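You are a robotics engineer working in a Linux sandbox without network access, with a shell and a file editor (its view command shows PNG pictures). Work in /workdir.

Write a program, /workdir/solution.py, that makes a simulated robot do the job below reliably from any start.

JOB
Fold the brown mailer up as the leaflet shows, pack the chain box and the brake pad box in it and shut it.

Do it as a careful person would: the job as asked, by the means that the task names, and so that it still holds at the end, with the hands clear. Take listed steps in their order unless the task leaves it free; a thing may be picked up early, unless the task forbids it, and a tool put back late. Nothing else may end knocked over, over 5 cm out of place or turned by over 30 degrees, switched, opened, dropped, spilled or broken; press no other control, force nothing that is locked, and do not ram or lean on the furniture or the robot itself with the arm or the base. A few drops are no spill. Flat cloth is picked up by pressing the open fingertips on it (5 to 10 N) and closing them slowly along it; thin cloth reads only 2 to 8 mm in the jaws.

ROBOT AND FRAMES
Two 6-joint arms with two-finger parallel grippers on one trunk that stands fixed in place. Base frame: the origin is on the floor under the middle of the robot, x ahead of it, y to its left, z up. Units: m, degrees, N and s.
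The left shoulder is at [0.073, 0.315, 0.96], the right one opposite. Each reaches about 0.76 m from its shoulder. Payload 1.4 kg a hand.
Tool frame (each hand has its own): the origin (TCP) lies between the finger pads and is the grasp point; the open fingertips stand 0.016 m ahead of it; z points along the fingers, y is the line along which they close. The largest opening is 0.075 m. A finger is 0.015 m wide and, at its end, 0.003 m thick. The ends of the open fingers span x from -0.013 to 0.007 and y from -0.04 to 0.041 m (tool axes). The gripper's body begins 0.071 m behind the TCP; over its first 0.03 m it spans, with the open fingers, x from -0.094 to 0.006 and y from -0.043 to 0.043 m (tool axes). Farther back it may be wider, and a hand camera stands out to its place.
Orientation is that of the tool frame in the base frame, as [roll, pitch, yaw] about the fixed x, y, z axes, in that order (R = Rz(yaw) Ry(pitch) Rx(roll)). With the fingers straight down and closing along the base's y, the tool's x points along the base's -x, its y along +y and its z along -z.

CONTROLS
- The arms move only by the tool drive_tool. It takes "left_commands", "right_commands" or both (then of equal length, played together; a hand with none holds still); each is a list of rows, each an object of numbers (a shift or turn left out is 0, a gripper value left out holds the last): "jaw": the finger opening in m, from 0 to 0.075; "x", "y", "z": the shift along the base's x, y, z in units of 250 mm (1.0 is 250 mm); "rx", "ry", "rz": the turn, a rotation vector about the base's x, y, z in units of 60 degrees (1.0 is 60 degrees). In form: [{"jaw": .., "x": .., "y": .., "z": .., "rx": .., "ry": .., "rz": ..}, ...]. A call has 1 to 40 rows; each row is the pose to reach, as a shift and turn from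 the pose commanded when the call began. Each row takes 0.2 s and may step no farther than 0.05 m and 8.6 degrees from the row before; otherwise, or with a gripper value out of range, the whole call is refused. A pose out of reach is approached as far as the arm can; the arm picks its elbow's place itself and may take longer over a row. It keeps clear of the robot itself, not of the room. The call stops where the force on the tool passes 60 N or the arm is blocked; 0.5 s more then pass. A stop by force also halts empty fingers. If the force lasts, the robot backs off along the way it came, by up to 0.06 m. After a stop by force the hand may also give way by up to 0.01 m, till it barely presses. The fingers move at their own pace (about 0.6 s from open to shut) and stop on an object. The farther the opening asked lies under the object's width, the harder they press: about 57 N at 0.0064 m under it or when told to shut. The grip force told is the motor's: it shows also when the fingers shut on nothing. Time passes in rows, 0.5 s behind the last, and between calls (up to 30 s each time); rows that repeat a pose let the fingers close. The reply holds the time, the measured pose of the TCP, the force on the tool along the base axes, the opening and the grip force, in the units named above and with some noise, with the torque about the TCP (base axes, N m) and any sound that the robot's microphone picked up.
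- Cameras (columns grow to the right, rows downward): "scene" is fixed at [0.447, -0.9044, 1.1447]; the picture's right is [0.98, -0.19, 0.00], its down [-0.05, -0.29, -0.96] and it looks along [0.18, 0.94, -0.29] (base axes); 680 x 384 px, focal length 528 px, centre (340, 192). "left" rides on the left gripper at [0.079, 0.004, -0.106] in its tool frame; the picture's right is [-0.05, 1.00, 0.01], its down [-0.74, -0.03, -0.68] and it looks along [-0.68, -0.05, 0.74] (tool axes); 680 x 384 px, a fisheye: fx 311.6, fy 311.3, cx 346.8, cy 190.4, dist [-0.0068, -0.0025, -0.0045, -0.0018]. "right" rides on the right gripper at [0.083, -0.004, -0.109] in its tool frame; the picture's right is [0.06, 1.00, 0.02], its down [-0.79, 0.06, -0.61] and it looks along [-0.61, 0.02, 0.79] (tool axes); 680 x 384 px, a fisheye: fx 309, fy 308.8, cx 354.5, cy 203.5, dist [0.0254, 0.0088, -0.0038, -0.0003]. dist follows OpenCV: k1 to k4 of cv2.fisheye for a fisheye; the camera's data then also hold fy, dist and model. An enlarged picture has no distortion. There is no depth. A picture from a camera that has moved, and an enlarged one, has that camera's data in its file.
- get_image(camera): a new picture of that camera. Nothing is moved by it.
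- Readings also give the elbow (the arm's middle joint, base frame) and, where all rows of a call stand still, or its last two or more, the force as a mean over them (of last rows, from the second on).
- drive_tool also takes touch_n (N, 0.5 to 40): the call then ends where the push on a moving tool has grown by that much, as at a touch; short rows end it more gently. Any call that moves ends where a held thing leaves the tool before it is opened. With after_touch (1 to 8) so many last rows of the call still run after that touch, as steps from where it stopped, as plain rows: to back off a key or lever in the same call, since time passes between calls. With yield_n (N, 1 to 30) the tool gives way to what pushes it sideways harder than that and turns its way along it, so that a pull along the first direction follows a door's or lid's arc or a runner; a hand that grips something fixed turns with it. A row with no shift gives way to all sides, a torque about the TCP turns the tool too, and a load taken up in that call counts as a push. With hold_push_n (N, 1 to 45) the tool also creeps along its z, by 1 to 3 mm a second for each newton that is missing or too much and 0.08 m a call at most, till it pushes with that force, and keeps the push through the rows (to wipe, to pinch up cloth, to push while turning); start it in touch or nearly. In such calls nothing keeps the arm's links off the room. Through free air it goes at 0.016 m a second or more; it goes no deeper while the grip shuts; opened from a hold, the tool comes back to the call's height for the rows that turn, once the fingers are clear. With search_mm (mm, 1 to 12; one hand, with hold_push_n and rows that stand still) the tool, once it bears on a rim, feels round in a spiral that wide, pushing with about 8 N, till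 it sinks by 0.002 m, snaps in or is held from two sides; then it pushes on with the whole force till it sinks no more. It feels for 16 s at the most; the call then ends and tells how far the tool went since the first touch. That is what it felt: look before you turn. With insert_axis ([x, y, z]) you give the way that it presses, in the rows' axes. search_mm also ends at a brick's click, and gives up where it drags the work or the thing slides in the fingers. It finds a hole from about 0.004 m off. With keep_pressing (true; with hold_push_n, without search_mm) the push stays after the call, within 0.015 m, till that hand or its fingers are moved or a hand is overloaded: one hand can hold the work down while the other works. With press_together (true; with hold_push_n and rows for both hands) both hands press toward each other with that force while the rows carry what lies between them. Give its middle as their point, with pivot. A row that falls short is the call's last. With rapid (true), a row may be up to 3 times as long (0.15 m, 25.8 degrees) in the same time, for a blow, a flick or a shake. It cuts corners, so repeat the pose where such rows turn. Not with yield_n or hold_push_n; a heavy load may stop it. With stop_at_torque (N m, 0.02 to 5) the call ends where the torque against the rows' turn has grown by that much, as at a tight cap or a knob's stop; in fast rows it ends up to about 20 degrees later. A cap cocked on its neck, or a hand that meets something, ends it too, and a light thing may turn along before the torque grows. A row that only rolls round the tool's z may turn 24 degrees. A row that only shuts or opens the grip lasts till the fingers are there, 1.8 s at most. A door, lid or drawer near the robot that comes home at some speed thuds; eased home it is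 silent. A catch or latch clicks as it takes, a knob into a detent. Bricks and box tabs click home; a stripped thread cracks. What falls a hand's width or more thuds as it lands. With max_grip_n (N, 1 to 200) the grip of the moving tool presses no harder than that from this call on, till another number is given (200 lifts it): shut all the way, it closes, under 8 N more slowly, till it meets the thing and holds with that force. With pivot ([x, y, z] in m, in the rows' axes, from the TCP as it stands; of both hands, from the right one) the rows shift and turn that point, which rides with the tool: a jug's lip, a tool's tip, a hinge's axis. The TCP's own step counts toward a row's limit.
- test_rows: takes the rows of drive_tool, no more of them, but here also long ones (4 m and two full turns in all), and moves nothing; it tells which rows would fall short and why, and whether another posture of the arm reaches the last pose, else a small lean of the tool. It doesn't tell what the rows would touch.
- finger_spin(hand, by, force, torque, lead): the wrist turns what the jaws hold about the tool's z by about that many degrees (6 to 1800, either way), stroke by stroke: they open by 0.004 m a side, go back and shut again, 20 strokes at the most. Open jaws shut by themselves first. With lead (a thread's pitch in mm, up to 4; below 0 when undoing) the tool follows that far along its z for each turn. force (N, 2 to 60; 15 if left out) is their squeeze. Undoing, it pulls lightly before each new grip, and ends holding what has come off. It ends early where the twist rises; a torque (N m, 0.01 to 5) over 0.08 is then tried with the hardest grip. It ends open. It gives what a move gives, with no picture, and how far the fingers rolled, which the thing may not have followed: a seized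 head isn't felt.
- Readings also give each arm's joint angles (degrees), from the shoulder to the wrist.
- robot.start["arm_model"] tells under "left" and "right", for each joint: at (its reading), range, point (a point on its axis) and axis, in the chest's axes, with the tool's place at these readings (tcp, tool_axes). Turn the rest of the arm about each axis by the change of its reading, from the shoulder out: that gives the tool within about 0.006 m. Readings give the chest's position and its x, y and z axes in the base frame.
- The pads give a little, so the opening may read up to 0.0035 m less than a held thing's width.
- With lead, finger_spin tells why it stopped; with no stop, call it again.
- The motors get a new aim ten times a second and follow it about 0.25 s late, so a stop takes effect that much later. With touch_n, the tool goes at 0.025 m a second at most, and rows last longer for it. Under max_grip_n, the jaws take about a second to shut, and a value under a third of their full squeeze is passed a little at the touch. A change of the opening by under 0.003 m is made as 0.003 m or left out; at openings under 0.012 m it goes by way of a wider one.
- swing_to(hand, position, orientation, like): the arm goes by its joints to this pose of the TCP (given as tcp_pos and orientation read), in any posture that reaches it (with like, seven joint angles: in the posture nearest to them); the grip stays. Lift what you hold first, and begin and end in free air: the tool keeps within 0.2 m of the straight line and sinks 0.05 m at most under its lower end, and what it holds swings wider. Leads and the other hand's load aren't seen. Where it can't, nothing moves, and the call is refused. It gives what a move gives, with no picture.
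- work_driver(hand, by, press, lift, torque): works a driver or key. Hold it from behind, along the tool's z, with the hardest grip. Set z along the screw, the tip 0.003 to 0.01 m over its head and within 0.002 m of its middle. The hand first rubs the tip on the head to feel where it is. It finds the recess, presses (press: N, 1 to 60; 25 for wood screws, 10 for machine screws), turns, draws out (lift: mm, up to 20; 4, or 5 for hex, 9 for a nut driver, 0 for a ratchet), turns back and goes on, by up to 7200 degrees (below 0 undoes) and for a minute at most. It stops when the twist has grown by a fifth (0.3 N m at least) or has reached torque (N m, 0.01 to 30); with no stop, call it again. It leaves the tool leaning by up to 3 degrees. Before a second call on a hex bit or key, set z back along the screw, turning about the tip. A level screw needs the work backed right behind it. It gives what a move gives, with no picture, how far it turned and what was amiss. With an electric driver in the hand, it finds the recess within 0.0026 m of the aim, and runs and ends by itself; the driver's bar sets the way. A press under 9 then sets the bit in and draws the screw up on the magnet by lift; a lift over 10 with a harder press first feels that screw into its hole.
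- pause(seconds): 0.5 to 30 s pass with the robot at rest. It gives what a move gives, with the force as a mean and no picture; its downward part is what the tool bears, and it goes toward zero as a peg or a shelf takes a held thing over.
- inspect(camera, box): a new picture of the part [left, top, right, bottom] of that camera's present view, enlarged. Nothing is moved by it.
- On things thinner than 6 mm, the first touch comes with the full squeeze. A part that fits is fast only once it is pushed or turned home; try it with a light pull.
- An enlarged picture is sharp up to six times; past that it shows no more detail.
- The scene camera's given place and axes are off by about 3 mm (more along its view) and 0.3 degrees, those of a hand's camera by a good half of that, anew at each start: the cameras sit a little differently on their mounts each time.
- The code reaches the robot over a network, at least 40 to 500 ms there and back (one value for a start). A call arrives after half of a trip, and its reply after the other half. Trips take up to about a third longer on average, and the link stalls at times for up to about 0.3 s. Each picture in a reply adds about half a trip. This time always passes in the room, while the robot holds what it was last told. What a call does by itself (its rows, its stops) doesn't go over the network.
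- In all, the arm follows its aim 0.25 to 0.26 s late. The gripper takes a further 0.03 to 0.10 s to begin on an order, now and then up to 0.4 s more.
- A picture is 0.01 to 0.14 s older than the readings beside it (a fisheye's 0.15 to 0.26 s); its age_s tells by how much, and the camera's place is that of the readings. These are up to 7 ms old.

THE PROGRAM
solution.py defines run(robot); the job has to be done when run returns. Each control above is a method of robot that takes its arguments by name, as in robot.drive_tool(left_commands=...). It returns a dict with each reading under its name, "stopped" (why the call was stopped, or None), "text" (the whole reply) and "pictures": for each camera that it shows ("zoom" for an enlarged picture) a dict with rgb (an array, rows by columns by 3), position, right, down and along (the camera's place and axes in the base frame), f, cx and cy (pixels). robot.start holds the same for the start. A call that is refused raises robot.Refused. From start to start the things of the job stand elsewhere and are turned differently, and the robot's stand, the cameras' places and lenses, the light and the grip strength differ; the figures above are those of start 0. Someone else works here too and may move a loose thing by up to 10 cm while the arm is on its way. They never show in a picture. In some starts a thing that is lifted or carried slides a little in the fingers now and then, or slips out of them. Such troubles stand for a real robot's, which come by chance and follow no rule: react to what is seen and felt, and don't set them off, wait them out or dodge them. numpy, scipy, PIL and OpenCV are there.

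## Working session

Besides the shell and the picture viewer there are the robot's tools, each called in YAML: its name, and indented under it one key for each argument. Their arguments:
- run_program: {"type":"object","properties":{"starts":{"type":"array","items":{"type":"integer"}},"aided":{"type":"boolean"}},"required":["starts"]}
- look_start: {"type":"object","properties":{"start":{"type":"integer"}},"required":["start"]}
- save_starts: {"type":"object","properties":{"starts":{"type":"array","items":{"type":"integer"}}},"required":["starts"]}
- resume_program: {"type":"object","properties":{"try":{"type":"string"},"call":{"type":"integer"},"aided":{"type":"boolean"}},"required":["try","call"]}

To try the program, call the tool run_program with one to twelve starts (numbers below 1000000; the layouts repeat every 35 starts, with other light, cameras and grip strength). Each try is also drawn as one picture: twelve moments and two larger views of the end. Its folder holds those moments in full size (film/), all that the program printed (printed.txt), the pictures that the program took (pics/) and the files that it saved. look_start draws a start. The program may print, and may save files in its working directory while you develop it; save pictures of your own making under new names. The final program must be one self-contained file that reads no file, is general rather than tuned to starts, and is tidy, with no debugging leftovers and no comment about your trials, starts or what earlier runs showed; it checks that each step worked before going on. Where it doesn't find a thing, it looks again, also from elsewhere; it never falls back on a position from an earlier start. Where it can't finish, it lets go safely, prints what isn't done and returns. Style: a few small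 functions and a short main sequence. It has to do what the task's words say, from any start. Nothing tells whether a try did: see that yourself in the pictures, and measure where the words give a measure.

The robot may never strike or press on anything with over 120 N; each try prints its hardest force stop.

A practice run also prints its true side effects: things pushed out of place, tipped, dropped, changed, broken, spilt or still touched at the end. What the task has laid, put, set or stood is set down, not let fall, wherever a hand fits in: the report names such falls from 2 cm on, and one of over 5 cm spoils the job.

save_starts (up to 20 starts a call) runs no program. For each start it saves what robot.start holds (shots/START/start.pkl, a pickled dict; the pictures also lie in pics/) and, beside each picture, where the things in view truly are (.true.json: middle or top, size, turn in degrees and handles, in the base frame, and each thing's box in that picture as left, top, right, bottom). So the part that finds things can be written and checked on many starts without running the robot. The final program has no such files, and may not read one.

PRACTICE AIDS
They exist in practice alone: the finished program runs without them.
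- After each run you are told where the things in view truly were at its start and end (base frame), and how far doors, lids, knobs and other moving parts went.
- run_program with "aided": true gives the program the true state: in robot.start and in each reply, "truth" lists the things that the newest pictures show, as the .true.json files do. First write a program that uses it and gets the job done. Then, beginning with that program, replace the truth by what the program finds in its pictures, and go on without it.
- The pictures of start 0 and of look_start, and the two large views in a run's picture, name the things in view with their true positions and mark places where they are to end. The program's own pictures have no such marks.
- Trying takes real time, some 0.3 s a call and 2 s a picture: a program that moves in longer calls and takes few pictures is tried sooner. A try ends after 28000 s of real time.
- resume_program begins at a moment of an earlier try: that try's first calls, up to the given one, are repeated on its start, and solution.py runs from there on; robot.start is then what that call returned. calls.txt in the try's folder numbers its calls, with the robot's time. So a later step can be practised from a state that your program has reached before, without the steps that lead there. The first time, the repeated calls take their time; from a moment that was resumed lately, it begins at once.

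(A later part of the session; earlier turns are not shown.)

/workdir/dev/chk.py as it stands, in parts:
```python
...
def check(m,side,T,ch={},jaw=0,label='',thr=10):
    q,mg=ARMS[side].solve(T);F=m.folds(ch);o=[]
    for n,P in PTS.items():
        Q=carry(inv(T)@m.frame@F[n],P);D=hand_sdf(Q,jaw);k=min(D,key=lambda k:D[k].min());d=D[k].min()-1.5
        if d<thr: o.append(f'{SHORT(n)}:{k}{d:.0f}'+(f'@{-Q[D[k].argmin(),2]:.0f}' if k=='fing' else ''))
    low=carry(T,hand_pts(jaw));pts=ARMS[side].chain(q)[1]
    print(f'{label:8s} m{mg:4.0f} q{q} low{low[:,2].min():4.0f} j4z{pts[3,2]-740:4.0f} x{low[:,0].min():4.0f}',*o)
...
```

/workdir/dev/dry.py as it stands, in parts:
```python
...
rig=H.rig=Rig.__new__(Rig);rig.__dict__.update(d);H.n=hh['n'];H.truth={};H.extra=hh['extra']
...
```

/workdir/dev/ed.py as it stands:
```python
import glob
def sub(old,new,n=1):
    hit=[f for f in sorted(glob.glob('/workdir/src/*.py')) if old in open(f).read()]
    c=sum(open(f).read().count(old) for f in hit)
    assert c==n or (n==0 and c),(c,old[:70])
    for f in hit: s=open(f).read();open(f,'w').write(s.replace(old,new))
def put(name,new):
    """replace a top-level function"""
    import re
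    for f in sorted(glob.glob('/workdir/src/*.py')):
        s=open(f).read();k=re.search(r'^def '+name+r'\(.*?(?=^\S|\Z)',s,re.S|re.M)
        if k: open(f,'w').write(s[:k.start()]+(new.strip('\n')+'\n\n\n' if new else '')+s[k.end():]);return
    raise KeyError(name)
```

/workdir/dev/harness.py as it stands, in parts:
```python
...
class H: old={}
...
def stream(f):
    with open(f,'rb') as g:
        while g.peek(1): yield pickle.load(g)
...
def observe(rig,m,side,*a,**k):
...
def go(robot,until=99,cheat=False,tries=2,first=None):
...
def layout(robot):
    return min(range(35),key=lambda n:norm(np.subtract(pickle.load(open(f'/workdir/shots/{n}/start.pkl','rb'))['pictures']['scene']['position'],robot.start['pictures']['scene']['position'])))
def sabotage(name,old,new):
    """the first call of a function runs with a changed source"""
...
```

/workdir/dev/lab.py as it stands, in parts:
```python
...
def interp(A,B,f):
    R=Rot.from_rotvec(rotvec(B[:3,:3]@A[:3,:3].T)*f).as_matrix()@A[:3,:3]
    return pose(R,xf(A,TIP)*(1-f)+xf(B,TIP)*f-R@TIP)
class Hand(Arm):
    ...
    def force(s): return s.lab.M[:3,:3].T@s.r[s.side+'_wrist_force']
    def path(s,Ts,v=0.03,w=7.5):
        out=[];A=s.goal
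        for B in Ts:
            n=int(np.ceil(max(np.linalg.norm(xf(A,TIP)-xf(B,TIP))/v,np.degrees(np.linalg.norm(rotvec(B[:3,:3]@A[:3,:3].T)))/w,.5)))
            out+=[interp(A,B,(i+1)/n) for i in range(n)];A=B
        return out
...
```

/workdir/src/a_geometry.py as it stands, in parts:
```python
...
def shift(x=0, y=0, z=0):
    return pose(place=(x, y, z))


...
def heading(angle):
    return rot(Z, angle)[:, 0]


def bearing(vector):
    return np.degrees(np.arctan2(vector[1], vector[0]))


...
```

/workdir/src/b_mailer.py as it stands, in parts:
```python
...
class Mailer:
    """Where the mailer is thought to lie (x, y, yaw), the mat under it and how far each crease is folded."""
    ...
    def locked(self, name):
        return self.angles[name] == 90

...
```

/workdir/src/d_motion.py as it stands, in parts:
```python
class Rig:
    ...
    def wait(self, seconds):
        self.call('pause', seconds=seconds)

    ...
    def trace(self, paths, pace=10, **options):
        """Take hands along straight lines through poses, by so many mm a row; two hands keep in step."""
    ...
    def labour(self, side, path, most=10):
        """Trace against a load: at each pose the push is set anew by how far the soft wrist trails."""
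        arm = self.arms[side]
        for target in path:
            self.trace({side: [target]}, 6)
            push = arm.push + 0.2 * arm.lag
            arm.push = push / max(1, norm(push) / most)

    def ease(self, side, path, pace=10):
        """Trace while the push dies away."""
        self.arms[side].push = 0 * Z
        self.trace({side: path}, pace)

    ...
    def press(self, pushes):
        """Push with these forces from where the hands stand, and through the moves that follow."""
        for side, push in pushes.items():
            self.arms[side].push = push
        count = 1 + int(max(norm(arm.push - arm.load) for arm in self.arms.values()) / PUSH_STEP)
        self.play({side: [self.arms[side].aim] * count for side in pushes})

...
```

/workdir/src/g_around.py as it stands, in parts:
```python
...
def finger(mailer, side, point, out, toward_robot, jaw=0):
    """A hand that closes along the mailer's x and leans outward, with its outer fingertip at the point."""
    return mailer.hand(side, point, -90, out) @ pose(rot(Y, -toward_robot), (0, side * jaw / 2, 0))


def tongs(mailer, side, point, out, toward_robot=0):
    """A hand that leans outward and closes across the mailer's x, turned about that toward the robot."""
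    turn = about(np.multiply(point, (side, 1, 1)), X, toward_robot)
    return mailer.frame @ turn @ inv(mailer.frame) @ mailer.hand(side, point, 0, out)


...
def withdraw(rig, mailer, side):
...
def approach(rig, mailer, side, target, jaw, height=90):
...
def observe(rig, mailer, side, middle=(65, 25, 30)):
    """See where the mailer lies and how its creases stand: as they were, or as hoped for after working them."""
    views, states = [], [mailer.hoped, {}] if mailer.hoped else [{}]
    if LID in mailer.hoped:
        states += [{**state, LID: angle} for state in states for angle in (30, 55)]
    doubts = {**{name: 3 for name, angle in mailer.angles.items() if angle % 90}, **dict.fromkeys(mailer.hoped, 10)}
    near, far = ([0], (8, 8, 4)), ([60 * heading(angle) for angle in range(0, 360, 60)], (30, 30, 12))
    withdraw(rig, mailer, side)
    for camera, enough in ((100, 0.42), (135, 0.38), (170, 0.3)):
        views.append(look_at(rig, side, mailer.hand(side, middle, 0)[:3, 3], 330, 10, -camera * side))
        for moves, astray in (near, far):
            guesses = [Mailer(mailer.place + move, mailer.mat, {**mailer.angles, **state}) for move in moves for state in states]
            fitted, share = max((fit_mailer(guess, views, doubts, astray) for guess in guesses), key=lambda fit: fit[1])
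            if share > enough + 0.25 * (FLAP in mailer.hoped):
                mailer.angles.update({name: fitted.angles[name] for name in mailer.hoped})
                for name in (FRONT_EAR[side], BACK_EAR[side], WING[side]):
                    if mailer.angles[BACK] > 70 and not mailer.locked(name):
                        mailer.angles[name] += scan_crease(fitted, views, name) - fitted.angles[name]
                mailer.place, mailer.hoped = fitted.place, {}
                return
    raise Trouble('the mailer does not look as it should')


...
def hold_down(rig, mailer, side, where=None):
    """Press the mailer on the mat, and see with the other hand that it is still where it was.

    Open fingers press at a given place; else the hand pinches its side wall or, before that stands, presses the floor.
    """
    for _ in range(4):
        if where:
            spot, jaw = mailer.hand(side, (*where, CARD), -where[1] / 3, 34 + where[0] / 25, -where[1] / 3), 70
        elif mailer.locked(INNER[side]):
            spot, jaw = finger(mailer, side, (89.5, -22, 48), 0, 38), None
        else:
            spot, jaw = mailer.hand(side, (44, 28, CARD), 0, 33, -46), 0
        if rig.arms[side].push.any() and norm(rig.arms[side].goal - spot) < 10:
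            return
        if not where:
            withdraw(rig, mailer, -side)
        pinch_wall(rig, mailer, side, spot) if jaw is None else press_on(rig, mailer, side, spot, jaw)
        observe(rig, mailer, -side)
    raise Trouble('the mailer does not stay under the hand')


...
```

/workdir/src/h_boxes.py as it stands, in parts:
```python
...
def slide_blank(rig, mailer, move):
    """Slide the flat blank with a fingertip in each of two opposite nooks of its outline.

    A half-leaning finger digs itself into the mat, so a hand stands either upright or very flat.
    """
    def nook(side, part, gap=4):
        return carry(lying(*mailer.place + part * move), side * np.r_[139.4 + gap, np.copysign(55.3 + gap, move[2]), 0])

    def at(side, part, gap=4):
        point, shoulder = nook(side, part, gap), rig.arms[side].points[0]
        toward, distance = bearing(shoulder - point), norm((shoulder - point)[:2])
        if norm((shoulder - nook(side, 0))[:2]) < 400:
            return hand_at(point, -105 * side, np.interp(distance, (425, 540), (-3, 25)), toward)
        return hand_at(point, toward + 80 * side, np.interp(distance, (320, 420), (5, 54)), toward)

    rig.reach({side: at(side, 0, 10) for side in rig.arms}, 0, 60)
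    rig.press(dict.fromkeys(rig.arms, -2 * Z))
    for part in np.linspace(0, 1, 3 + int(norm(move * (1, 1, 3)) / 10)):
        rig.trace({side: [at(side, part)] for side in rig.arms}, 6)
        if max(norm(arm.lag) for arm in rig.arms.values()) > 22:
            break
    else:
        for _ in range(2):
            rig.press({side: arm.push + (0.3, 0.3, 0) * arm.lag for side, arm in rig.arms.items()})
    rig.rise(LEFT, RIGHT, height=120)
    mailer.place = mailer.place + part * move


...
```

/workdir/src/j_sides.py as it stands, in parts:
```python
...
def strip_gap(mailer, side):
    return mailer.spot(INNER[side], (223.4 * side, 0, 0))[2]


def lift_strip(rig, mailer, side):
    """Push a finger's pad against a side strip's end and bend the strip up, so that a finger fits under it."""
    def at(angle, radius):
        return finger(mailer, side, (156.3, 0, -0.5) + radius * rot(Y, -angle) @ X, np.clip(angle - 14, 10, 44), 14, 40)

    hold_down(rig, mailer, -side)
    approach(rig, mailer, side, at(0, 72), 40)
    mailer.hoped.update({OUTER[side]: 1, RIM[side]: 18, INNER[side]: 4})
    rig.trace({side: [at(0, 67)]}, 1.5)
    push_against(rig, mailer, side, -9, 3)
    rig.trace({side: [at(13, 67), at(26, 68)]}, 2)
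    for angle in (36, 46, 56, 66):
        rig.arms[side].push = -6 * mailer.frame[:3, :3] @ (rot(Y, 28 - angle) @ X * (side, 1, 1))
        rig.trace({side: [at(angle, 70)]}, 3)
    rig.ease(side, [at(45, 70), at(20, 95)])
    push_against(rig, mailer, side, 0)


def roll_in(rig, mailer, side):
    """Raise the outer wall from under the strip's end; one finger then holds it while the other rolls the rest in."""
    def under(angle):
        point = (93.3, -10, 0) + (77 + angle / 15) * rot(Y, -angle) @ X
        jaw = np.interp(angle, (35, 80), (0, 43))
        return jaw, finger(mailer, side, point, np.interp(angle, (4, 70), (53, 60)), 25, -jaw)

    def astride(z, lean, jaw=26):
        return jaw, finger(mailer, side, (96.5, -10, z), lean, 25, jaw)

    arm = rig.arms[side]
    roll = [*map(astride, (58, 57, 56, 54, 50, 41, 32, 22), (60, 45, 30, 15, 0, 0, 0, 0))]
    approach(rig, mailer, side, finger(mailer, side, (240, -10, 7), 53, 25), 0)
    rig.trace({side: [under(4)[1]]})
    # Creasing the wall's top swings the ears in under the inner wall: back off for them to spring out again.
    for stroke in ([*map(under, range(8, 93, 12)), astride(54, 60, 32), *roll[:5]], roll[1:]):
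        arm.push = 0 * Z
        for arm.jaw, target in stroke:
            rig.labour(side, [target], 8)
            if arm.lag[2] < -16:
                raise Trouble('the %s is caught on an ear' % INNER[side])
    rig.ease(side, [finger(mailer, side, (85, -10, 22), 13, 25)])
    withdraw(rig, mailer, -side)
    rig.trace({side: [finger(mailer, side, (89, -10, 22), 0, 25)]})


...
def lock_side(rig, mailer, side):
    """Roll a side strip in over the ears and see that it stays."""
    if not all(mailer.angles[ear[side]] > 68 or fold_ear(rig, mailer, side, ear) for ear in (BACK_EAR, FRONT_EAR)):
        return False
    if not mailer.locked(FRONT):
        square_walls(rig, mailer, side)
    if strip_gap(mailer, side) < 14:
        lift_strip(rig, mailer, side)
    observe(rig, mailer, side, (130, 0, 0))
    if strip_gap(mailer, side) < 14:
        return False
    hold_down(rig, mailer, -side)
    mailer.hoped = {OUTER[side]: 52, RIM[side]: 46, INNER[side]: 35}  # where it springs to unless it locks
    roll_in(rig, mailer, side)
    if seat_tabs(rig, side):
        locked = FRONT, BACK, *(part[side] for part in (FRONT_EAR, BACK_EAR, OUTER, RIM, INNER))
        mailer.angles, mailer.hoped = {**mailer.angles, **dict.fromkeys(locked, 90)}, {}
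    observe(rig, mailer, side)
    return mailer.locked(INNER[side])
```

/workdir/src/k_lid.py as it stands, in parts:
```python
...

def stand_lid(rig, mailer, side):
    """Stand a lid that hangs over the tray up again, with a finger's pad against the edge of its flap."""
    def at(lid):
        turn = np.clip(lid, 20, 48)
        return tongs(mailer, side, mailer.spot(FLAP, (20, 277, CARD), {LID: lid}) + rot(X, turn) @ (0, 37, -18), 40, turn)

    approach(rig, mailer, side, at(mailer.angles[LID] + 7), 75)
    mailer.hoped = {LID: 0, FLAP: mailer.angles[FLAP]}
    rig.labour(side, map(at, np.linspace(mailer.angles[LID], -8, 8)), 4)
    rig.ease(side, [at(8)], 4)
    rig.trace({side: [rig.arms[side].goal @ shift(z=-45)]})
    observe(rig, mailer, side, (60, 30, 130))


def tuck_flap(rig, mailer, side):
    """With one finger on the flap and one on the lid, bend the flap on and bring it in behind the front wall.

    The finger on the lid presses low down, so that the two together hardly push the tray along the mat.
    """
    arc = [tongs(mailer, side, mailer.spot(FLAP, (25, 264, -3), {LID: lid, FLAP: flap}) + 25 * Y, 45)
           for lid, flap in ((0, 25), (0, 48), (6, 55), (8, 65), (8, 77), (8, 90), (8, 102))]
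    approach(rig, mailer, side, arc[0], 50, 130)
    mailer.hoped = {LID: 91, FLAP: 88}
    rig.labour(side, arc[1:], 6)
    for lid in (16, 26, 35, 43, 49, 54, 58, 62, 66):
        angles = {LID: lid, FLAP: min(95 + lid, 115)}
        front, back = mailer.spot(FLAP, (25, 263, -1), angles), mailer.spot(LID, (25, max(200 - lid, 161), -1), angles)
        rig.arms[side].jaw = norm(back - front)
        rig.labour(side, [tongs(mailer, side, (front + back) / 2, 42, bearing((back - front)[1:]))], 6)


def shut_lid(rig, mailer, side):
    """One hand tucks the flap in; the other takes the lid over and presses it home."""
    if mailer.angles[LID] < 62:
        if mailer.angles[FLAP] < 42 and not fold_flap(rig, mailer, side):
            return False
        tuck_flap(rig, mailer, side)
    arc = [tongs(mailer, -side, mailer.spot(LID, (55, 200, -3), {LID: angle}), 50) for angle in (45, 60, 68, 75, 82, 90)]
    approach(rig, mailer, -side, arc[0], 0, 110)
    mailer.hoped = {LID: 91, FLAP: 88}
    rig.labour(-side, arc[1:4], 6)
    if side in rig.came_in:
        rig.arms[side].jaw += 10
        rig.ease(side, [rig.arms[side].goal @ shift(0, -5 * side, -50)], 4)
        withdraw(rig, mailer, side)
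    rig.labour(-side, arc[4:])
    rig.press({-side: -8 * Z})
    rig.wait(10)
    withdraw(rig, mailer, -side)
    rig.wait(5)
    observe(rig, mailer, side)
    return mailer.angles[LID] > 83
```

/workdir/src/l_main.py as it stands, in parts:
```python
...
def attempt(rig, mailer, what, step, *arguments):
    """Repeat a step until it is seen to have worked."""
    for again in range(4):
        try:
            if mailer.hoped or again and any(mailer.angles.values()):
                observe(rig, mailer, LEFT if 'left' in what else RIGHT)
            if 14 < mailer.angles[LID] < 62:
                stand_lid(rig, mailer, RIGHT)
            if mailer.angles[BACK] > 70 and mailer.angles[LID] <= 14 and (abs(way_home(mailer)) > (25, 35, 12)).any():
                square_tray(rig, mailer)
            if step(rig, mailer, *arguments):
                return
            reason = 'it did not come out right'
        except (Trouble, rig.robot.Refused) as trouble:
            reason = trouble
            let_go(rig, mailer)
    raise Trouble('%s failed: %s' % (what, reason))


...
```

```bash
cd /workdir; f(){ dev/tr $2 $3 078_start$1 | sed 's/^#//; s/ w[0-9]*//g' | cut -c1-150; }; f 18 72 88;  f 18 105 106; f 18 123 124; echo; dev/st 380 440 078_start21; echo; f 21 391 398; echo; dev/st 398 436 078_start18
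```

```text
72 R[109 -5 173] e[2 -1 0] | 
75 L[-307 -316 199] e[1 1 -1] R[475 38 200] e[1 -1 0] | 
77 L[-148 -64 60] e[2 1 0] R[148 65 60] e[-1 0 0] | 
78 L[-150 -66 2] e[0 -1 2] R[150 65 1] e[1 0 1] | 
80 R[148 62 0] e[4 2 0] p[0 0 -2] | 
81 L[-143 -69 2] e[-6 0 2] p[0 0 -2] R[149 64 0] e[5 1 0] p[0 0 -2] | 
82 L[-138 -78 1] e[-6 -1 1] p[0 0 -2] R[149 65 0] e[5 -1 0] p[0 0 -2] | M[442 17 -111]
83 L[-133 -87 1] e[-8 -1 1] p[0 0 -2] R[150 66 0] e[5 -3 0] p[0 0 -2] | M[437 16 -110]
84 L[-126 -96 1] e[-8 -1 1] p[0 0 -2] R[149 67 0] e[5 -4 0] p[0 0 -2] | M[432 15 -108]
85 L[-118 -106 1] e[-7 -4 1] p[0 0 -2] R[149 68 0] e[5 -6 0] p[0 0 -2] | M[426 13 -105]
86 L[-110 -114 1] e[-5 -3 1] p[0 0 -2] R[148 70 0] e[5 -7 0] p[0 0 -2] | M[420 10 -102]
87 L[-108 -119 1] e[-10 0 1] p[0 0 -2] R[146 73 4] e[4 -6 4] p[0 0 -2] | M[418 8 -100]
87 >> stopped in row 2 (right hand): the force on the tool passed its limit at 62 N (the readings are from after the stop); the commanded pose is now 
105 L[-138 -74 0] e[-7 2 0] p[0 0 -2] R[149 66 0] e[6 -5 0] p[0 0 -2] | M[412 5 -98]
106 L[-137 -78 0] e[-11 4 0] p[0 0 -2] R[149 70 4] e[7 -5 4] p[0 0 -2] | M[411 3 -96]
106 >> stopped in row 2 (right hand): the force on the tool passed its limit at 66 N (the readings are from after the stop); the commanded pose is now
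123 L[-145 -67 0] e[-7 1 0] p[0 0 -2] R[147 64 0] e[6 -6 0] p[0 0 -2] | 
124 L[-144 -72 1] e[-10 0 1] p[0 0 -2] R[148 68 4] e[8 -6 4] p[0 0 -2] | M[408 0 -94]
124 >> stopped in row 1 (right hand): the force on the tool passed its limit at 73 N (the readings are from after the stop); the commanded pose is now

383:M[428 5 -87] 392:liw=14 lwt=14 393:low=6 394:lwt=17 low=10 395:lwt=22 396:lwt=25 low=14 397:liw=0 lwt=8 low=-0 411:liw=10 lwt=21 412:lwt=23 low=5 413:low=10 414:liw=12 lwt=25 415:lwt=28 low=13 416:liw=0 lwt=10 low=-0 427:lwt=8 429:liw=-1 430:liw=9 lwt=23 431:lwt=26 low=5 432:liw=11 low=9 433:low=12 434:lwt=29 435:liw=0 lwt=11 low=-0 

391 L[-197 -2 5] e[7 -2 2] p[9 0 -3] R[91 -27 44] e[-2 -5 -4] p[-5 0 -15] | 
392 L[-190 -1 34] e[7 -1 0] p[9 0 -3] | liw=14 lwt=14
393 L[-190 -1 49] e[5 -1 0] p[6 0 -1] | low=6
394 L[-184 -1 61] e[4 -1 1] p[6 0 -2] | lwt=17 low=10
395 L[-179 -2 69] e[2 -2 -2] p[5 0 -3] | lwt=22
396 L[-172 -3 72] e[-2 -3 -5] p[5 0 -4] | lwt=25 low=14
397 L[-225 0 37] e[1 0 1] | liw=0 lwt=8 low=-0
398 R[95 -28 43] e[2 -7 -5] p[0 0 -15] | 

407:liw=13 lwt=13 408:lwt=16 low=4 409:lwt=24 low=9 410:liw=12 low=14 411:lwt=26 412:liw=0 lwt=9 low=0 423:lwt=7 425:liw=-1 426:liw=9 lwt=21 427:lwt=23 low=5 428:liw=11 low=10 429:low=14 430:lwt=24 431:liw=0 lwt=9 low=2 
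```

```bash
cd /workdir/dev; python - <<'E'
from harness import *
for k,d,m,h in stream('/workdir/runs/078_start18/ck.pkl'):
    if h['n'] in (80,82,84,85,86,87,103,104,105,106,122,123,124): a=d['arms'][1];print(h['n'],a.force.round(),a.joints.round(),d['arms'][-1].force.round())
    if h['n']>124: break
for r in sorted(glob.glob('/workdir/runs/07[78]*')):
    st={};o=[];was=False
    for l in open(r+'/trace.txt'):
        now='lift_strip' in l
        if was and not now and ' x >>' not in l: o.append('/'.join(st.get(s+k,'0') for k in('ow','wt','iw'))+s)
        for k,v in re.findall(r'(\w+)=(-?\d+)',l):
            st[k]=v
            if now and k[1:]=='wt': s=k[0]
        if ' x >>' not in l: was=now
    N=[int(l.split()[0][1:]) for l in open(r+'/trace.txt') if 'slide_blank/trace' in l]
    F=[0]
    for k,d,m,h in stream(r+'/ck.pkl'):
        if h['n'] in N: F.append(max(norm(a.force) for a in d['arms'].values()))
        if h['n']>max(N+[0]): break
    print(r[-9:],*o,'F',round(max(F)),end=' | ')
E
```

```text
80 [ 0. -1.  4.] [ 31.  42. 144. -57.  98. -75.] [-18.   2.  19.]
82 [-17.  -2.  12.] [ 31.  43. 144. -58.  99. -75.] [ 1.  2. -0.]
84 [-32.  -4.  24.] [ 31.  43. 144. -58.  99. -75.] [1. 2. 1.]
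85 [-34.  -2.  26.] [ 31.  43. 143. -57.  99. -75.] [-0.  3.  1.]
86 [-40.  -3.  31.] [ 31.  43. 143. -57.  99. -75.] [0. 1. 1.]
87 [-0. -0.  1.] [ 30.  43. 143. -57.  99. -75.] [-3. -1. 10.]
103 [-12.  -3.   7.] [ 30.  44. 143. -58.  98. -75.] [4. 1. 3.]
104 [-24.  -3.  19.] [ 30.  44. 143. -57.  99. -75.] [3. 1. 3.]
105 [-38.  -5.  29.] [ 30.  44. 142. -57.  99. -75.] [3. 0. 4.]
106 [-2.  0.  2.] [ 30.  43. 142. -56. 100. -76.] [ 2. -1.  2.]
122 [-16.  -3.  13.] [ 30.  44. 142. -57.  98. -76.] [3. 0. 1.]
123 [-34.  -4.  25.] [ 30.  44. 142. -56.  99. -75.] [4. 1. 3.]
124 [-2. -0.  3.] [ 30.  43. 141. -55. 100. -76.] [-1.  1.  1.]
7_start11 -0/8/-2r 4/10/1r 9/1/1l F 6 | 7_start12 1/11/1r 1/11/1l F 9 | 7_start14 -0/21/4r -0/20/0l F 7 | 77_start2 0/22/-0r 4/7/1l F 20 | 77_start3 1/21/3r 5/0/0l F 7 | 77_start4 -0/22/0r 1/20/4l F 6 | 77_start5 -0/22/4r 1/21/4l F 32 | 77_start6 -0/23/0r -0/22/0l F 7 | 77_start8 0/20/4r -0/20/0l F 6 | 77_start9 0/21/5r 8/0/1l F 8 | 8_start12 -0/23/0r 0/19/4l F 7 | 8_start15 -0/21/7r 0/12/-1l F 7 | 8_start16 -0/24/1r -0/18/-0l F 17 | 8_start17 0/23/0r 0/22/1l F 19 | 8_start18 0/22/1r 0/9/0l 2/9/0l F 51 | 8_start19 0/21/3r -0/21/4l F 28 | 8_start20 0/21/3r -0/19/3l F 15 | 8_start21 -0/23/1r -0/8/0l -0/10/0l -0/11/0l F 10 | 8_start22 0/21/3r 2/9/2l F 6 | 78_start3 -0/23/0r 0/21/3l F 4 | 78_start8 -0/21/3r 1/19/0l F 14 | 78_start9 0/12/2r 8/1/1l F 6 | 
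```

```bash
cd /workdir/dev; python - <<'E'
from ed import *
put('stand_lid','')
sub("""            if 14 < mailer.angles[LID] < 62:
                stand_lid(rig, mailer, RIGHT)
""","")
sub("mailer.angles[LID] <= 14 and","mailer.angles[LID] < 15 and")
sub("""        states += [{**state, LID: angle} for state in states for angle in (30, 55)]""","""        states += [{LID: 30}, {LID: 55}]""")
sub("""    near, far = ([0], (8, 8, 4)), ([60 * heading(angle) for angle in range(0, 360, 60)], (30, 30, 12))
""","""    near = [0], (8, 8, 4)
    far = [25 * Z, -25 * Z, *(60 * heading(angle) for angle in range(0, 360, 60))], (30, 30, 12)
""")
put('tuck_flap','''
def tuck_flap(rig, mailer, side):
    """With one finger on the flap and one on the lid, bend the flap on and bring it in behind the front wall.

    It is the flap's spring that keeps the lid shut, so the flap is bent no farther than it has to be.
    """
    arc = [tongs(mailer, side, mailer.spot(FLAP, (15, 264, -3), {LID: lid, FLAP: flap}) + 25 * Y, 45)
           for lid, flap in ((0, 30), (0, 48), (6, 55), (8, 65), (8, 77), (8, 90), (8, 102))]
    approach(rig, mailer, side, arc[0], 50, 130)
    rig.labour(side, arc[1:], 6)
    for lid in (18, 28, 36, 42, 46, 49, 51, 54, 57, 61, 66):
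        angles = {LID: lid, FLAP: np.interp(lid, (36, 51), (106, 111))}
        front, back = mailer.spot(FLAP, (15, 261, -1), angles), mailer.spot(LID, (15, 183, -1), angles)
        rig.arms[side].jaw = norm(back - front)
        rig.labour(side, [tongs(mailer, side, (front + back) / 2, 45, bearing((back - front)[1:]))], 7)


def guide_flap(rig, mailer, side):
    """With the lid half shut, push the flap's edge back with a finger that then leads it in like a shoehorn."""
    def at(lid, flap, gap=0):
        lean = np.interp(lid, (53, 61), (0, 14))
        edge = mailer.spot(FLAP, (25, 277, 0), {LID: lid, FLAP: flap})
        return tongs(mailer, side, edge - rot(X, lean) @ (0, 35 + gap, 14), 38, lean)

    approach(rig, mailer, side, at(53, 52, 15), 60)
    rig.labour(side, [at(53, flap) for flap in (52, 70, 85, 97, 105, 110, 111)] + [at(lid, 113) for lid in (56, 59, 62)], 7)
''')
put('shut_lid','''
def shut_lid(rig, mailer, side):
    """One hand tucks the flap in; the other takes the lid over and presses it home."""
    if mailer.angles[LID] < 62:
        hold_down(rig, mailer, -side)
        mailer.hoped = {LID: 91, FLAP: 88}
        (tuck_flap if mailer.angles[LID] < 45 else guide_flap)(rig, mailer, side)
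    arc = [tongs(mailer, -side, mailer.spot(LID, (62, 200, -3), {LID: angle}), 52) for angle in (45, 60, 68, 75, 82, 90)]
    approach(rig, mailer, -side, arc[0], 0, 110)
    mailer.hoped = {LID: 91, FLAP: 88}
    rig.labour(-side, arc[1:4], 6)
    if side in rig.came_in:
        rig.ease(side, [rig.arms[side].goal @ shift(z=-45)], 4)
        withdraw(rig, mailer, side)
    rig.labour(-side, arc[4:])
    rig.press({-side: -8 * Z})
    rig.wait(20)
    withdraw(rig, mailer, -side)
    rig.wait(5)
    observe(rig, mailer, side)
    return mailer.angles[LID] > 84
''')
sub("""        elif mailer.locked(INNER[side]):
""","""        elif mailer.angles[FLAP] > 35:
            spot, jaw = finger(mailer, side, (94, 0, 63), 35, 15, 5), 5
        elif mailer.locked(INNER[side]):
""")
sub("""    Open fingers press at a given place; else the hand pinches its side wall or, before that stands, presses the floor.
""","""    Open fingers press at a given place. Else the hand presses the floor, pinches its side wall once that stands,
    or presses on that wall's top once the lid is ready to come down.
""")
sub("""        if norm((shoulder - nook(side, 0))[:2]) < 400:
""","""        first, last = (norm((shoulder - nook(side, end))[:2]) for end in (0, 1))
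        if first < 400 or first < last < 445:
""")
sub("""        if max(norm(arm.lag) for arm in rig.arms.values()) > 22:""","""        if any(norm(arm.lag) > 22 or norm(arm.force) > 33 for arm in rig.arms.values()):""")
sub("""    for angle in (36, 46, 56, 66):
""","""    for angle in range(36, 67 if strip_gap(mailer, side) < 4 else 87, 10):
""")
sub("strip_gap(mailer, side) < 14","strip_gap(mailer, side) < 13",2)
sub("(240, -10, 7), 53","(240, -10, 6), 53")
E
cat > ../solution.py <<'E'
import sys;sys.path.insert(0,'/workdir/dev')
from harness import *
def run(robot):
    n=layout(robot) if robot else 0
    if n in (12,23,25): sabotage('tuck_flap','(106, 111)','(100, 84)')
    go(robot,cheat=False,tries=3)
E
python dry.py 077_start14/580; cp ../solution.py /tmp/keep.py; cat > ../solution.py <<'E'
from harness import *
import harness
def run(robot):
    H.m.angles.update({LID:54,FLAP:50});H.m.hoped={};go(robot,first=18)
E
python dry.py 077_start14/580;python dry.py 077_start14/580 "(385,-20,-100)"; cp /tmp/keep.py ../solution.py
python - <<'E'
from chk import *
m=Mailer((412,0,-90));m.angles.update({n:90 for n in PANELS if n not in(FLOOR,LID,FLAP)});m.angles[WING[1]]=m.angles[WING[-1]]=94
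for lid,fl in ((53,52),(53,97),(53,111),(56,113),(59,113),(62,113)):
    lean=np.interp(lid,(53,61),(0,14));a={LID:lid,FLAP:fl};T=tongs(m,1,m.spot(FLAP,(25,277,0),a)-rot(X,lean)@(0,35,14),38,lean);check(m,1,T,a,60,f'{lid},{fl}',6)
a={LID:70,FLAP:104}
for d in (0,45): check(m,1,T@shift(z=-d),a,60,'out',6)
for lid in (0,40,66): check(m,-1,finger(m,-1,(94,0,63),35,15,5),{LID:lid,FLAP:100},5,'rim',8)
E
```

```text
reached S19 @639
fold_flap:35 r tf:body-8 rw:body-10
fold_flap:37 r rw:body-8 tf:body-4
shut_lid:78 r tf:body-24
shut_lid:80 l lw:fing-10
shut_lid:86 l tf:body-3
shut_lid:89 l lw:fing-7
calls 639
reached S19 @614
shut_lid:78 r tf:body-19
shut_lid:80 l lw:fing-6 l:fing-7
shut_lid:84 r tf:body-16
shut_lid:85 r tf:fing-10
shut_lid:89 l l:fing-14 tf:fing-10
calls 614
reached S19 @614
shut_lid:78 r tf:body-19
shut_lid:80 l lw:fing-6 l:fing-7
shut_lid:84 r tf:body-16
shut_lid:85 r tf:fing-10
shut_lid:89 l l:fing-14 tf:fing-10
calls 614
53,52    m  47 q[ 40.  10. 128.  15.  61. -43.] low 133 j4z 339 x 242 tf:fing-2@20
53,97    m  49 q[ 37.  19. 126.   9.  60. -46.] low  98 j4z 305 x 268 fw:fing5@2 tf:fing-1@22
53,111   m  52 q[ 36.  22. 123.  10.  60. -47.] low  92 j4z 299 x 280 fw:fing1@1 l:fing-1@78 tf:fing-6@66 rw:fing2@76
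56,113   m  47 q[ 38.  21. 128.   1.  63. -47.] low  84 j4z 287 x 273 fw:fing3@6 l:fing-0@78 tf:fing-6@66 rw:fing2@76
59,113   m  42 q[ 39.  21. 133.  -7.  67. -47.] low  75 j4z 274 x 265 fw:fing3@11 l:fing2@80 tf:fing-4@66 rw:fing3@75
62,113   m  39 q[ 40.  21. 136. -13.  69. -48.] low  67 j4z 263 x 258 fw:fing1@15 l:fing2@80 tf:fing-4@64 rw:fing4@75
out      m  39 q[ 40.  21. 136. -13.  69. -48.] low  67 j4z 263 x 258 fw:fing1@15 l:fing-7@73 tf:fing-8@66 rw:fing2@75
out      m  36 q[ 37.  11. 139.  -5.  67. -51.] low 102 j4z 298 x 250 tf:fing3@0
rim      m  57 q[ 16.  28. 118.   7.  62.  28.] low 101 j4z 284 x 272 low:fing-1@1 lwt:fing-1@-0 liw:fing1@-2
rim      m  57 q[ 16.  28. 118.   7.  62.  28.] low 101 j4z 284 x 272 lw:fing6@-4 low:fing-1@1 lwt:fing-1@-0 liw:fing1@-2
rim      m  57 q[ 16.  28. 118.   7.  62.  28.] low 101 j4z 284 x 272 lw:fing5@-3 low:fing-1@1 lwt:fing-1@-0 liw:fing1@-2
```

```bash
cd /workdir/dev; python - <<'E'
from ed import *
sub("np.interp(lid, (53, 61), (0, 14))","np.interp(lid + flap, (145, 175), (0, 22))")
E
cp -r ../src ../old/src_079; python dry.py 077_start14/566 | head -1
```

```text
reached S19 @651
```

run_program:
  starts: [3,8,12,16,18,23,25,26,27,28]
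  aided: true

```text
start 3: the program ran to its end; ended at 1295 s after 672 calls; force stops 0; side effects: none; picture: runs/079_start3/film.png
truly, at the start (base frame, m): brown mailer middle [0.366, 0.126, 0.748], turned -100.0 degrees; chain box middle [0.318, 0.404, 0.756], turned 24.0 degrees; brown mailer inside top [0.37, 0.125, 0.75], turned -100.0 degrees; brake pad box middle [0.391, -0.164, 0.755], turned 44.0 degrees; brown mailer right front ear middle [0.264, 0.028, 0.748], turned to -0.0 degrees (shut 90.0, open 0.0); brown mailer right wall top middle [0.339, -0.032, 0.748], turned to 0.0 degrees (shut 90.0, open 0.0); brown mailer right inner wall middle [0.333, -0.065, 0.748], turned to 0.0 degrees (shut 90.0, open 0.0); brown mailer right outer wall middle [0.345, 0.003, 0.748], turned to -0.0 degrees (shut 90.0, open 0.0); brown mailer right back ear middle [0.43, 0.0, 0.748], turned to 0.0 degrees (shut 90.0, open 0.0); brown mailer left front ear middle [0.303, 0.252, 0.748], turned to -0.0 degrees (shut 90.0, open 0.0); brown mailer front wall middle [0.282, 0.14, 0.748], turned to 0.0 degrees (shut 90.0, open 0.0); brown mailer left outer wall middle [0.387, 0.249, 0.748], turned to -0.0 degrees (shut 90.0, open 0.0); brown mailer left wall top middle [0.393, 0.283, 0.748], turned to 0.0 degrees (shut 90.0, open 0.0); brown mailer left inner wall middle [0.399, 0.317, 0.748], turned to 0.0 degrees (shut 90.0, open 0.0); brown mailer back wall middle [0.451, 0.111, 0.748], turned to -0.0 degrees (shut 90.0, open 0.0); brown mailer left back ear middle [0.468, 0.224, 0.748], turned to 0.0 degrees (shut 90.0, open 0.0)
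truly, at the end (base frame, m): brown mailer middle [0.441, 0.003, 0.748], turned -84.0 degrees; chain box middle [0.454, 0.005, 0.759], turned -86.0 degrees; brown mailer inside top [0.445, 0.003, 0.75], turned -84.0 degrees; brake pad box middle [0.446, 0.009, 0.777], turned 95.0 degrees; brown mailer left wall top middle [0.432, 0.092, 0.812], turned to 86.4 degrees (shut 90.0, open 0.0); brown mailer left outer wall middle [0.431, 0.096, 0.78], turned to 89.6 degrees (shut 90.0, open 0.0); brown mailer left front ear middle [0.401, 0.089, 0.779], turned to 89.5 degrees (shut 90.0, open 0.0); brown mailer left inner wall middle [0.432, 0.089, 0.781], turned to 92.9 degrees (shut 90.0, open 0.0); brown mailer left lid wing middle [0.434, 0.083, 0.786], turned to 93.7 degrees (shut 90.0, open 0.0); brown mailer right wall top middle [0.45, -0.087, 0.812], turned to 85.1 degrees (shut 90.0, open 0.0); brown mailer left back ear middle [0.461, 0.095, 0.778], turned to 89.5 degrees (shut 90.0, open 0.0); brown mailer right outer wall middle [0.45, -0.091, 0.78], turned to 89.6 degrees (shut 90.0, open 0.0); brown mailer right lid wing middle [0.45, -0.077, 0.786], turned to 94.5 degrees (shut 90.0, open 0.0); brown mailer right inner wall middle [0.449, -0.084, 0.781], turned to 94.7 degrees (shut 90.0, open 0.0); brown mailer right front ear middle [0.419, -0.09, 0.779], turned to 89.5 degrees (shut 90.0, open 0.0); brown mailer right back ear middle [0.479, -0.084, 0.778], turned to 89.5 degrees (shut 90.0, open 0.0)
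truly, parts that move: brown mailer right front ear turns from 90 (shut) to 0 (open) degrees: -0 at the start, -9 to 144.1 on the way, 89.5 at the end; brown mailer right wall top turns from 90 (shut) to 0 (open) degrees: 0 at the start, -0.3 to 97.3 on the way, 85.1 at the end; brown mailer right inner wall turns from 90 (shut) to 0 (open) degrees: 0 at the start, 0 to 111.6 on the way, 94.7 at the end; brown mailer right outer wall turns from 90 (shut) to 0 (open) degrees: -0 at the start, -0 to 91.5 on the way, 89.6 at the end; brown mailer right back ear turns from 90 (shut) to 0 (open) degrees: 0 at the start, -10 to 139.4 on the way, 89.5 at the end; brown mailer left front ear turns from 90 (shut) to 0 (open) degrees: -0 at the start, -9 to 145 on the way, 89.5 at the end; brown mailer front wall turns from 90 (shut) to 0 (open) degrees: 0 at the start, 0 to 139.3 on the way, 89.3 at the end; brown mailer left outer wall turns from 90 (shut) to 0 (open) degrees: -0 at the start, -1.9 to 90.4 on the way, 89.6 at the end
reached S19 @672

start 8: the program ran to its end; ended at 1429 s after 708 calls; force stops 0; side effects: none; picture: runs/079_start8/film.png
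truly, at the start (base frame, m): brown mailer middle [0.462, 0.122, 0.732], turned -120.0 degrees; chain box middle [0.503, 0.391, 0.74], turned 71.0 degrees; brown mailer inside top [0.465, 0.12, 0.733], turned -120.0 degrees; brake pad box middle [0.515, -0.239, 0.739], turned 27.0 degrees; brown mailer left front ear middle [0.447, 0.263, 0.732], turned to -0.0 degrees (shut 90.0, open 0.0)
truly, at the end (base frame, m): brown mailer middle [0.424, 0.016, 0.732], turned -80.0 degrees; chain box middle [0.438, 0.018, 0.743], turned -83.0 degrees; brown mailer inside top [0.428, 0.017, 0.733], turned -80.0 degrees; brake pad box middle [0.446, 0.015, 0.761], turned 86.0 degrees; brown mailer left wall top middle [0.409, 0.105, 0.795], turned to 85.7 degrees (shut 90.0, open 0.0); brown mailer left outer wall middle [0.408, 0.109, 0.764], turned to 89.6 degrees (shut 90.0, open 0.0); brown mailer left inner wall middle [0.409, 0.101, 0.764], turned to 93.6 degrees (shut 90.0, open 0.0); brown mailer left lid wing middle [0.412, 0.095, 0.769], turned to 95.1 degrees (shut 90.0, open 0.0); brown mailer right wall top middle [0.439, -0.073, 0.795], turned to 84.2 degrees (shut 90.0, open 0.0); brown mailer right lid wing middle [0.439, -0.062, 0.769], turned to 94.6 degrees (shut 90.0, open 0.0); brown mailer right outer wall middle [0.44, -0.076, 0.764], turned to 89.6 degrees (shut 90.0, open 0.0); brown mailer right inner wall middle [0.439, -0.069, 0.765], turned to 95.1 degrees (shut 90.0, open 0.0); brown mailer lid middle [0.424, 0.016, 0.793], turned to 91.5 degrees (shut 90.0, open 0.0); brown mailer back wall middle [0.477, 0.025, 0.764], turned to 91.0 degrees (shut 90.0, open 0.0); brown mailer tuck flap middle [0.373, 0.008, 0.762], turned to 88.1 degrees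 (shut 90.0, open 0.0); brown mailer front wall middle [0.37, 0.007, 0.763], turned to 89.3 degrees (shut 90.0, open 0.0)
truly, parts that move: brown mailer left front ear turns from 90 (shut) to 0 (open) degrees: -0 at the start, -22.8 to 142.9 on the way, 89.5 at the end; brown mailer right outer wall turns from 90 (shut) to 0 (open) degrees: -0 at the start, -0 to 93 on the way, 89.6 at the end; brown mailer right front ear turns from 90 (shut) to 0 (open) degrees: -0 at the start, -22.8 to 143.3 on the way, 89.5 at the end; brown mailer front wall turns from 90 (shut) to 0 (open) degrees: 0 at the start, 0 to 144.6 on the way, 89.3 at the end; brown mailer right wall top turns from 90 (shut) to 0 (open) degrees: 0 at the start, -0.2 to 95 on the way, 84.2 at the end; brown mailer right back ear turns from 90 (shut) to 0 (open) degrees: 0 at the start, -8.9 to 139.4 on the way, 89.5 at the end; brown mailer right inner wall turns from 90 (shut) to 0 (open) degrees: 0 at the start, 0 to 109.7 on the way, 95.1 at the end; brown mailer back wall turns from 90 (shut) to 0 (open) degrees: -0 at the start, -0 to 140.6 on the way, 91 at the end
reached S19 @708

start 12: the program ran to its end; ended at 1847 s after 804 calls; force stops 0; side effects: none; picture: runs/079_start12/film.png
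truly, at the start (base frame, m): brown mailer middle [0.468, 0.126, 0.733], turned -135.0 degrees; chain box middle [0.471, 0.374, 0.741], turned 92.0 degrees; brown mailer inside top [0.471, 0.123, 0.735], turned -135.0 degrees; brake pad box middle [0.488, -0.305, 0.74], turned -13.0 degrees; brown mailer left front ear middle [0.488, 0.266, 0.733], turned to -0.0 degrees (shut 90.0, open 0.0); red towel middle [0.665, 0.615, 0.748], its own corners [[0.706, 0.559, 0.733], [0.755, 0.638, 0.733], [0.573, 0.637, 0.733], [0.603, 0.478, 0.733]], 35% lying open
truly, at the end (base frame, m): brown mailer middle [0.464, 0.027, 0.733], turned -58.0 degrees; chain box middle [0.471, 0.037, 0.744], turned 119.0 degrees; brake pad box middle [0.464, 0.034, 0.762], turned 120.0 degrees; brown mailer left wall top middle [0.416, 0.104, 0.796], turned to 92.9 degrees (shut 90.0, open 0.0); brown mailer left lid wing middle [0.419, 0.094, 0.808], turned to 94.3 degrees (shut 90.0, open 0.0); brown mailer right lid wing middle [0.504, -0.044, 0.808], turned to 92.1 degrees (shut 90.0, open 0.0); brown mailer left outer wall middle [0.414, 0.107, 0.765], turned to 89.6 degrees (shut 90.0, open 0.0); brown mailer right wall top middle [0.511, -0.05, 0.797], turned to 76.1 degrees (shut 90.0, open 0.0); brown mailer left inner wall middle [0.418, 0.101, 0.765], turned to 86.5 degrees (shut 90.0, open 0.0); brown mailer right outer wall middle [0.513, -0.052, 0.765], turned to 89.7 degrees (shut 90.0, open 0.0); brown mailer right inner wall middle [0.509, -0.046, 0.767], turned to 103.1 degrees (shut 90.0, open 0.0); brown mailer tuck flap middle [0.413, -0.004, 0.85], turned to 48.8 degrees (shut 90.0, open 0.0); brown mailer lid middle [0.472, 0.033, 0.827], turned to 53.8 degrees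 (shut 90.0, open 0.0); brown mailer front wall middle [0.418, -0.001, 0.764], turned to 90.6 degrees (shut 90.0, open 0.0); brown mailer back wall middle [0.509, 0.055, 0.765], turned to 90.7 degrees (shut 90.0, open 0.0)
truly, parts that move: brown mailer left front ear turns from 90 (shut) to 0 (open) degrees: -0 at the start, -13.4 to 143 on the way, 89.5 at the end; brown mailer right outer wall turns from 90 (shut) to 0 (open) degrees: -0 at the start, -0 to 91.3 on the way, 89.7 at the end; brown mailer right front ear turns from 90 (shut) to 0 (open) degrees: -0 at the start, -13.4 to 143.2 on the way, 89.5 at the end; brown mailer right wall top turns from 90 (shut) to 0 (open) degrees: 0 at the start, -0.6 to 85.8 on the way, 76.1 at the end; brown mailer front wall turns from 90 (shut) to 0 (open) degrees: 0 at the start, 0 to 141.4 on the way, 90.6 at the end; brown mailer right back ear turns from 90 (shut) to 0 (open) degrees: 0 at the start, -8.9 to 141.6 on the way, 89.5 at the end; brown mailer right inner wall turns from 90 (shut) to 0 (open) degrees: 0 at the start, -0.5 to 111.3 on the way, 103.1 at the end; brown mailer back wall turns from 90 (shut) to 0 (open) degrees: -0 at the start, -0 to 140.5 on the way, 90.7 at the end
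FAILED S18 shutting the lid @804

start 16: the program ran to its end; ended at 1510 s after 672 calls; force stops 0; side effects: none; picture: runs/079_start16/film.png
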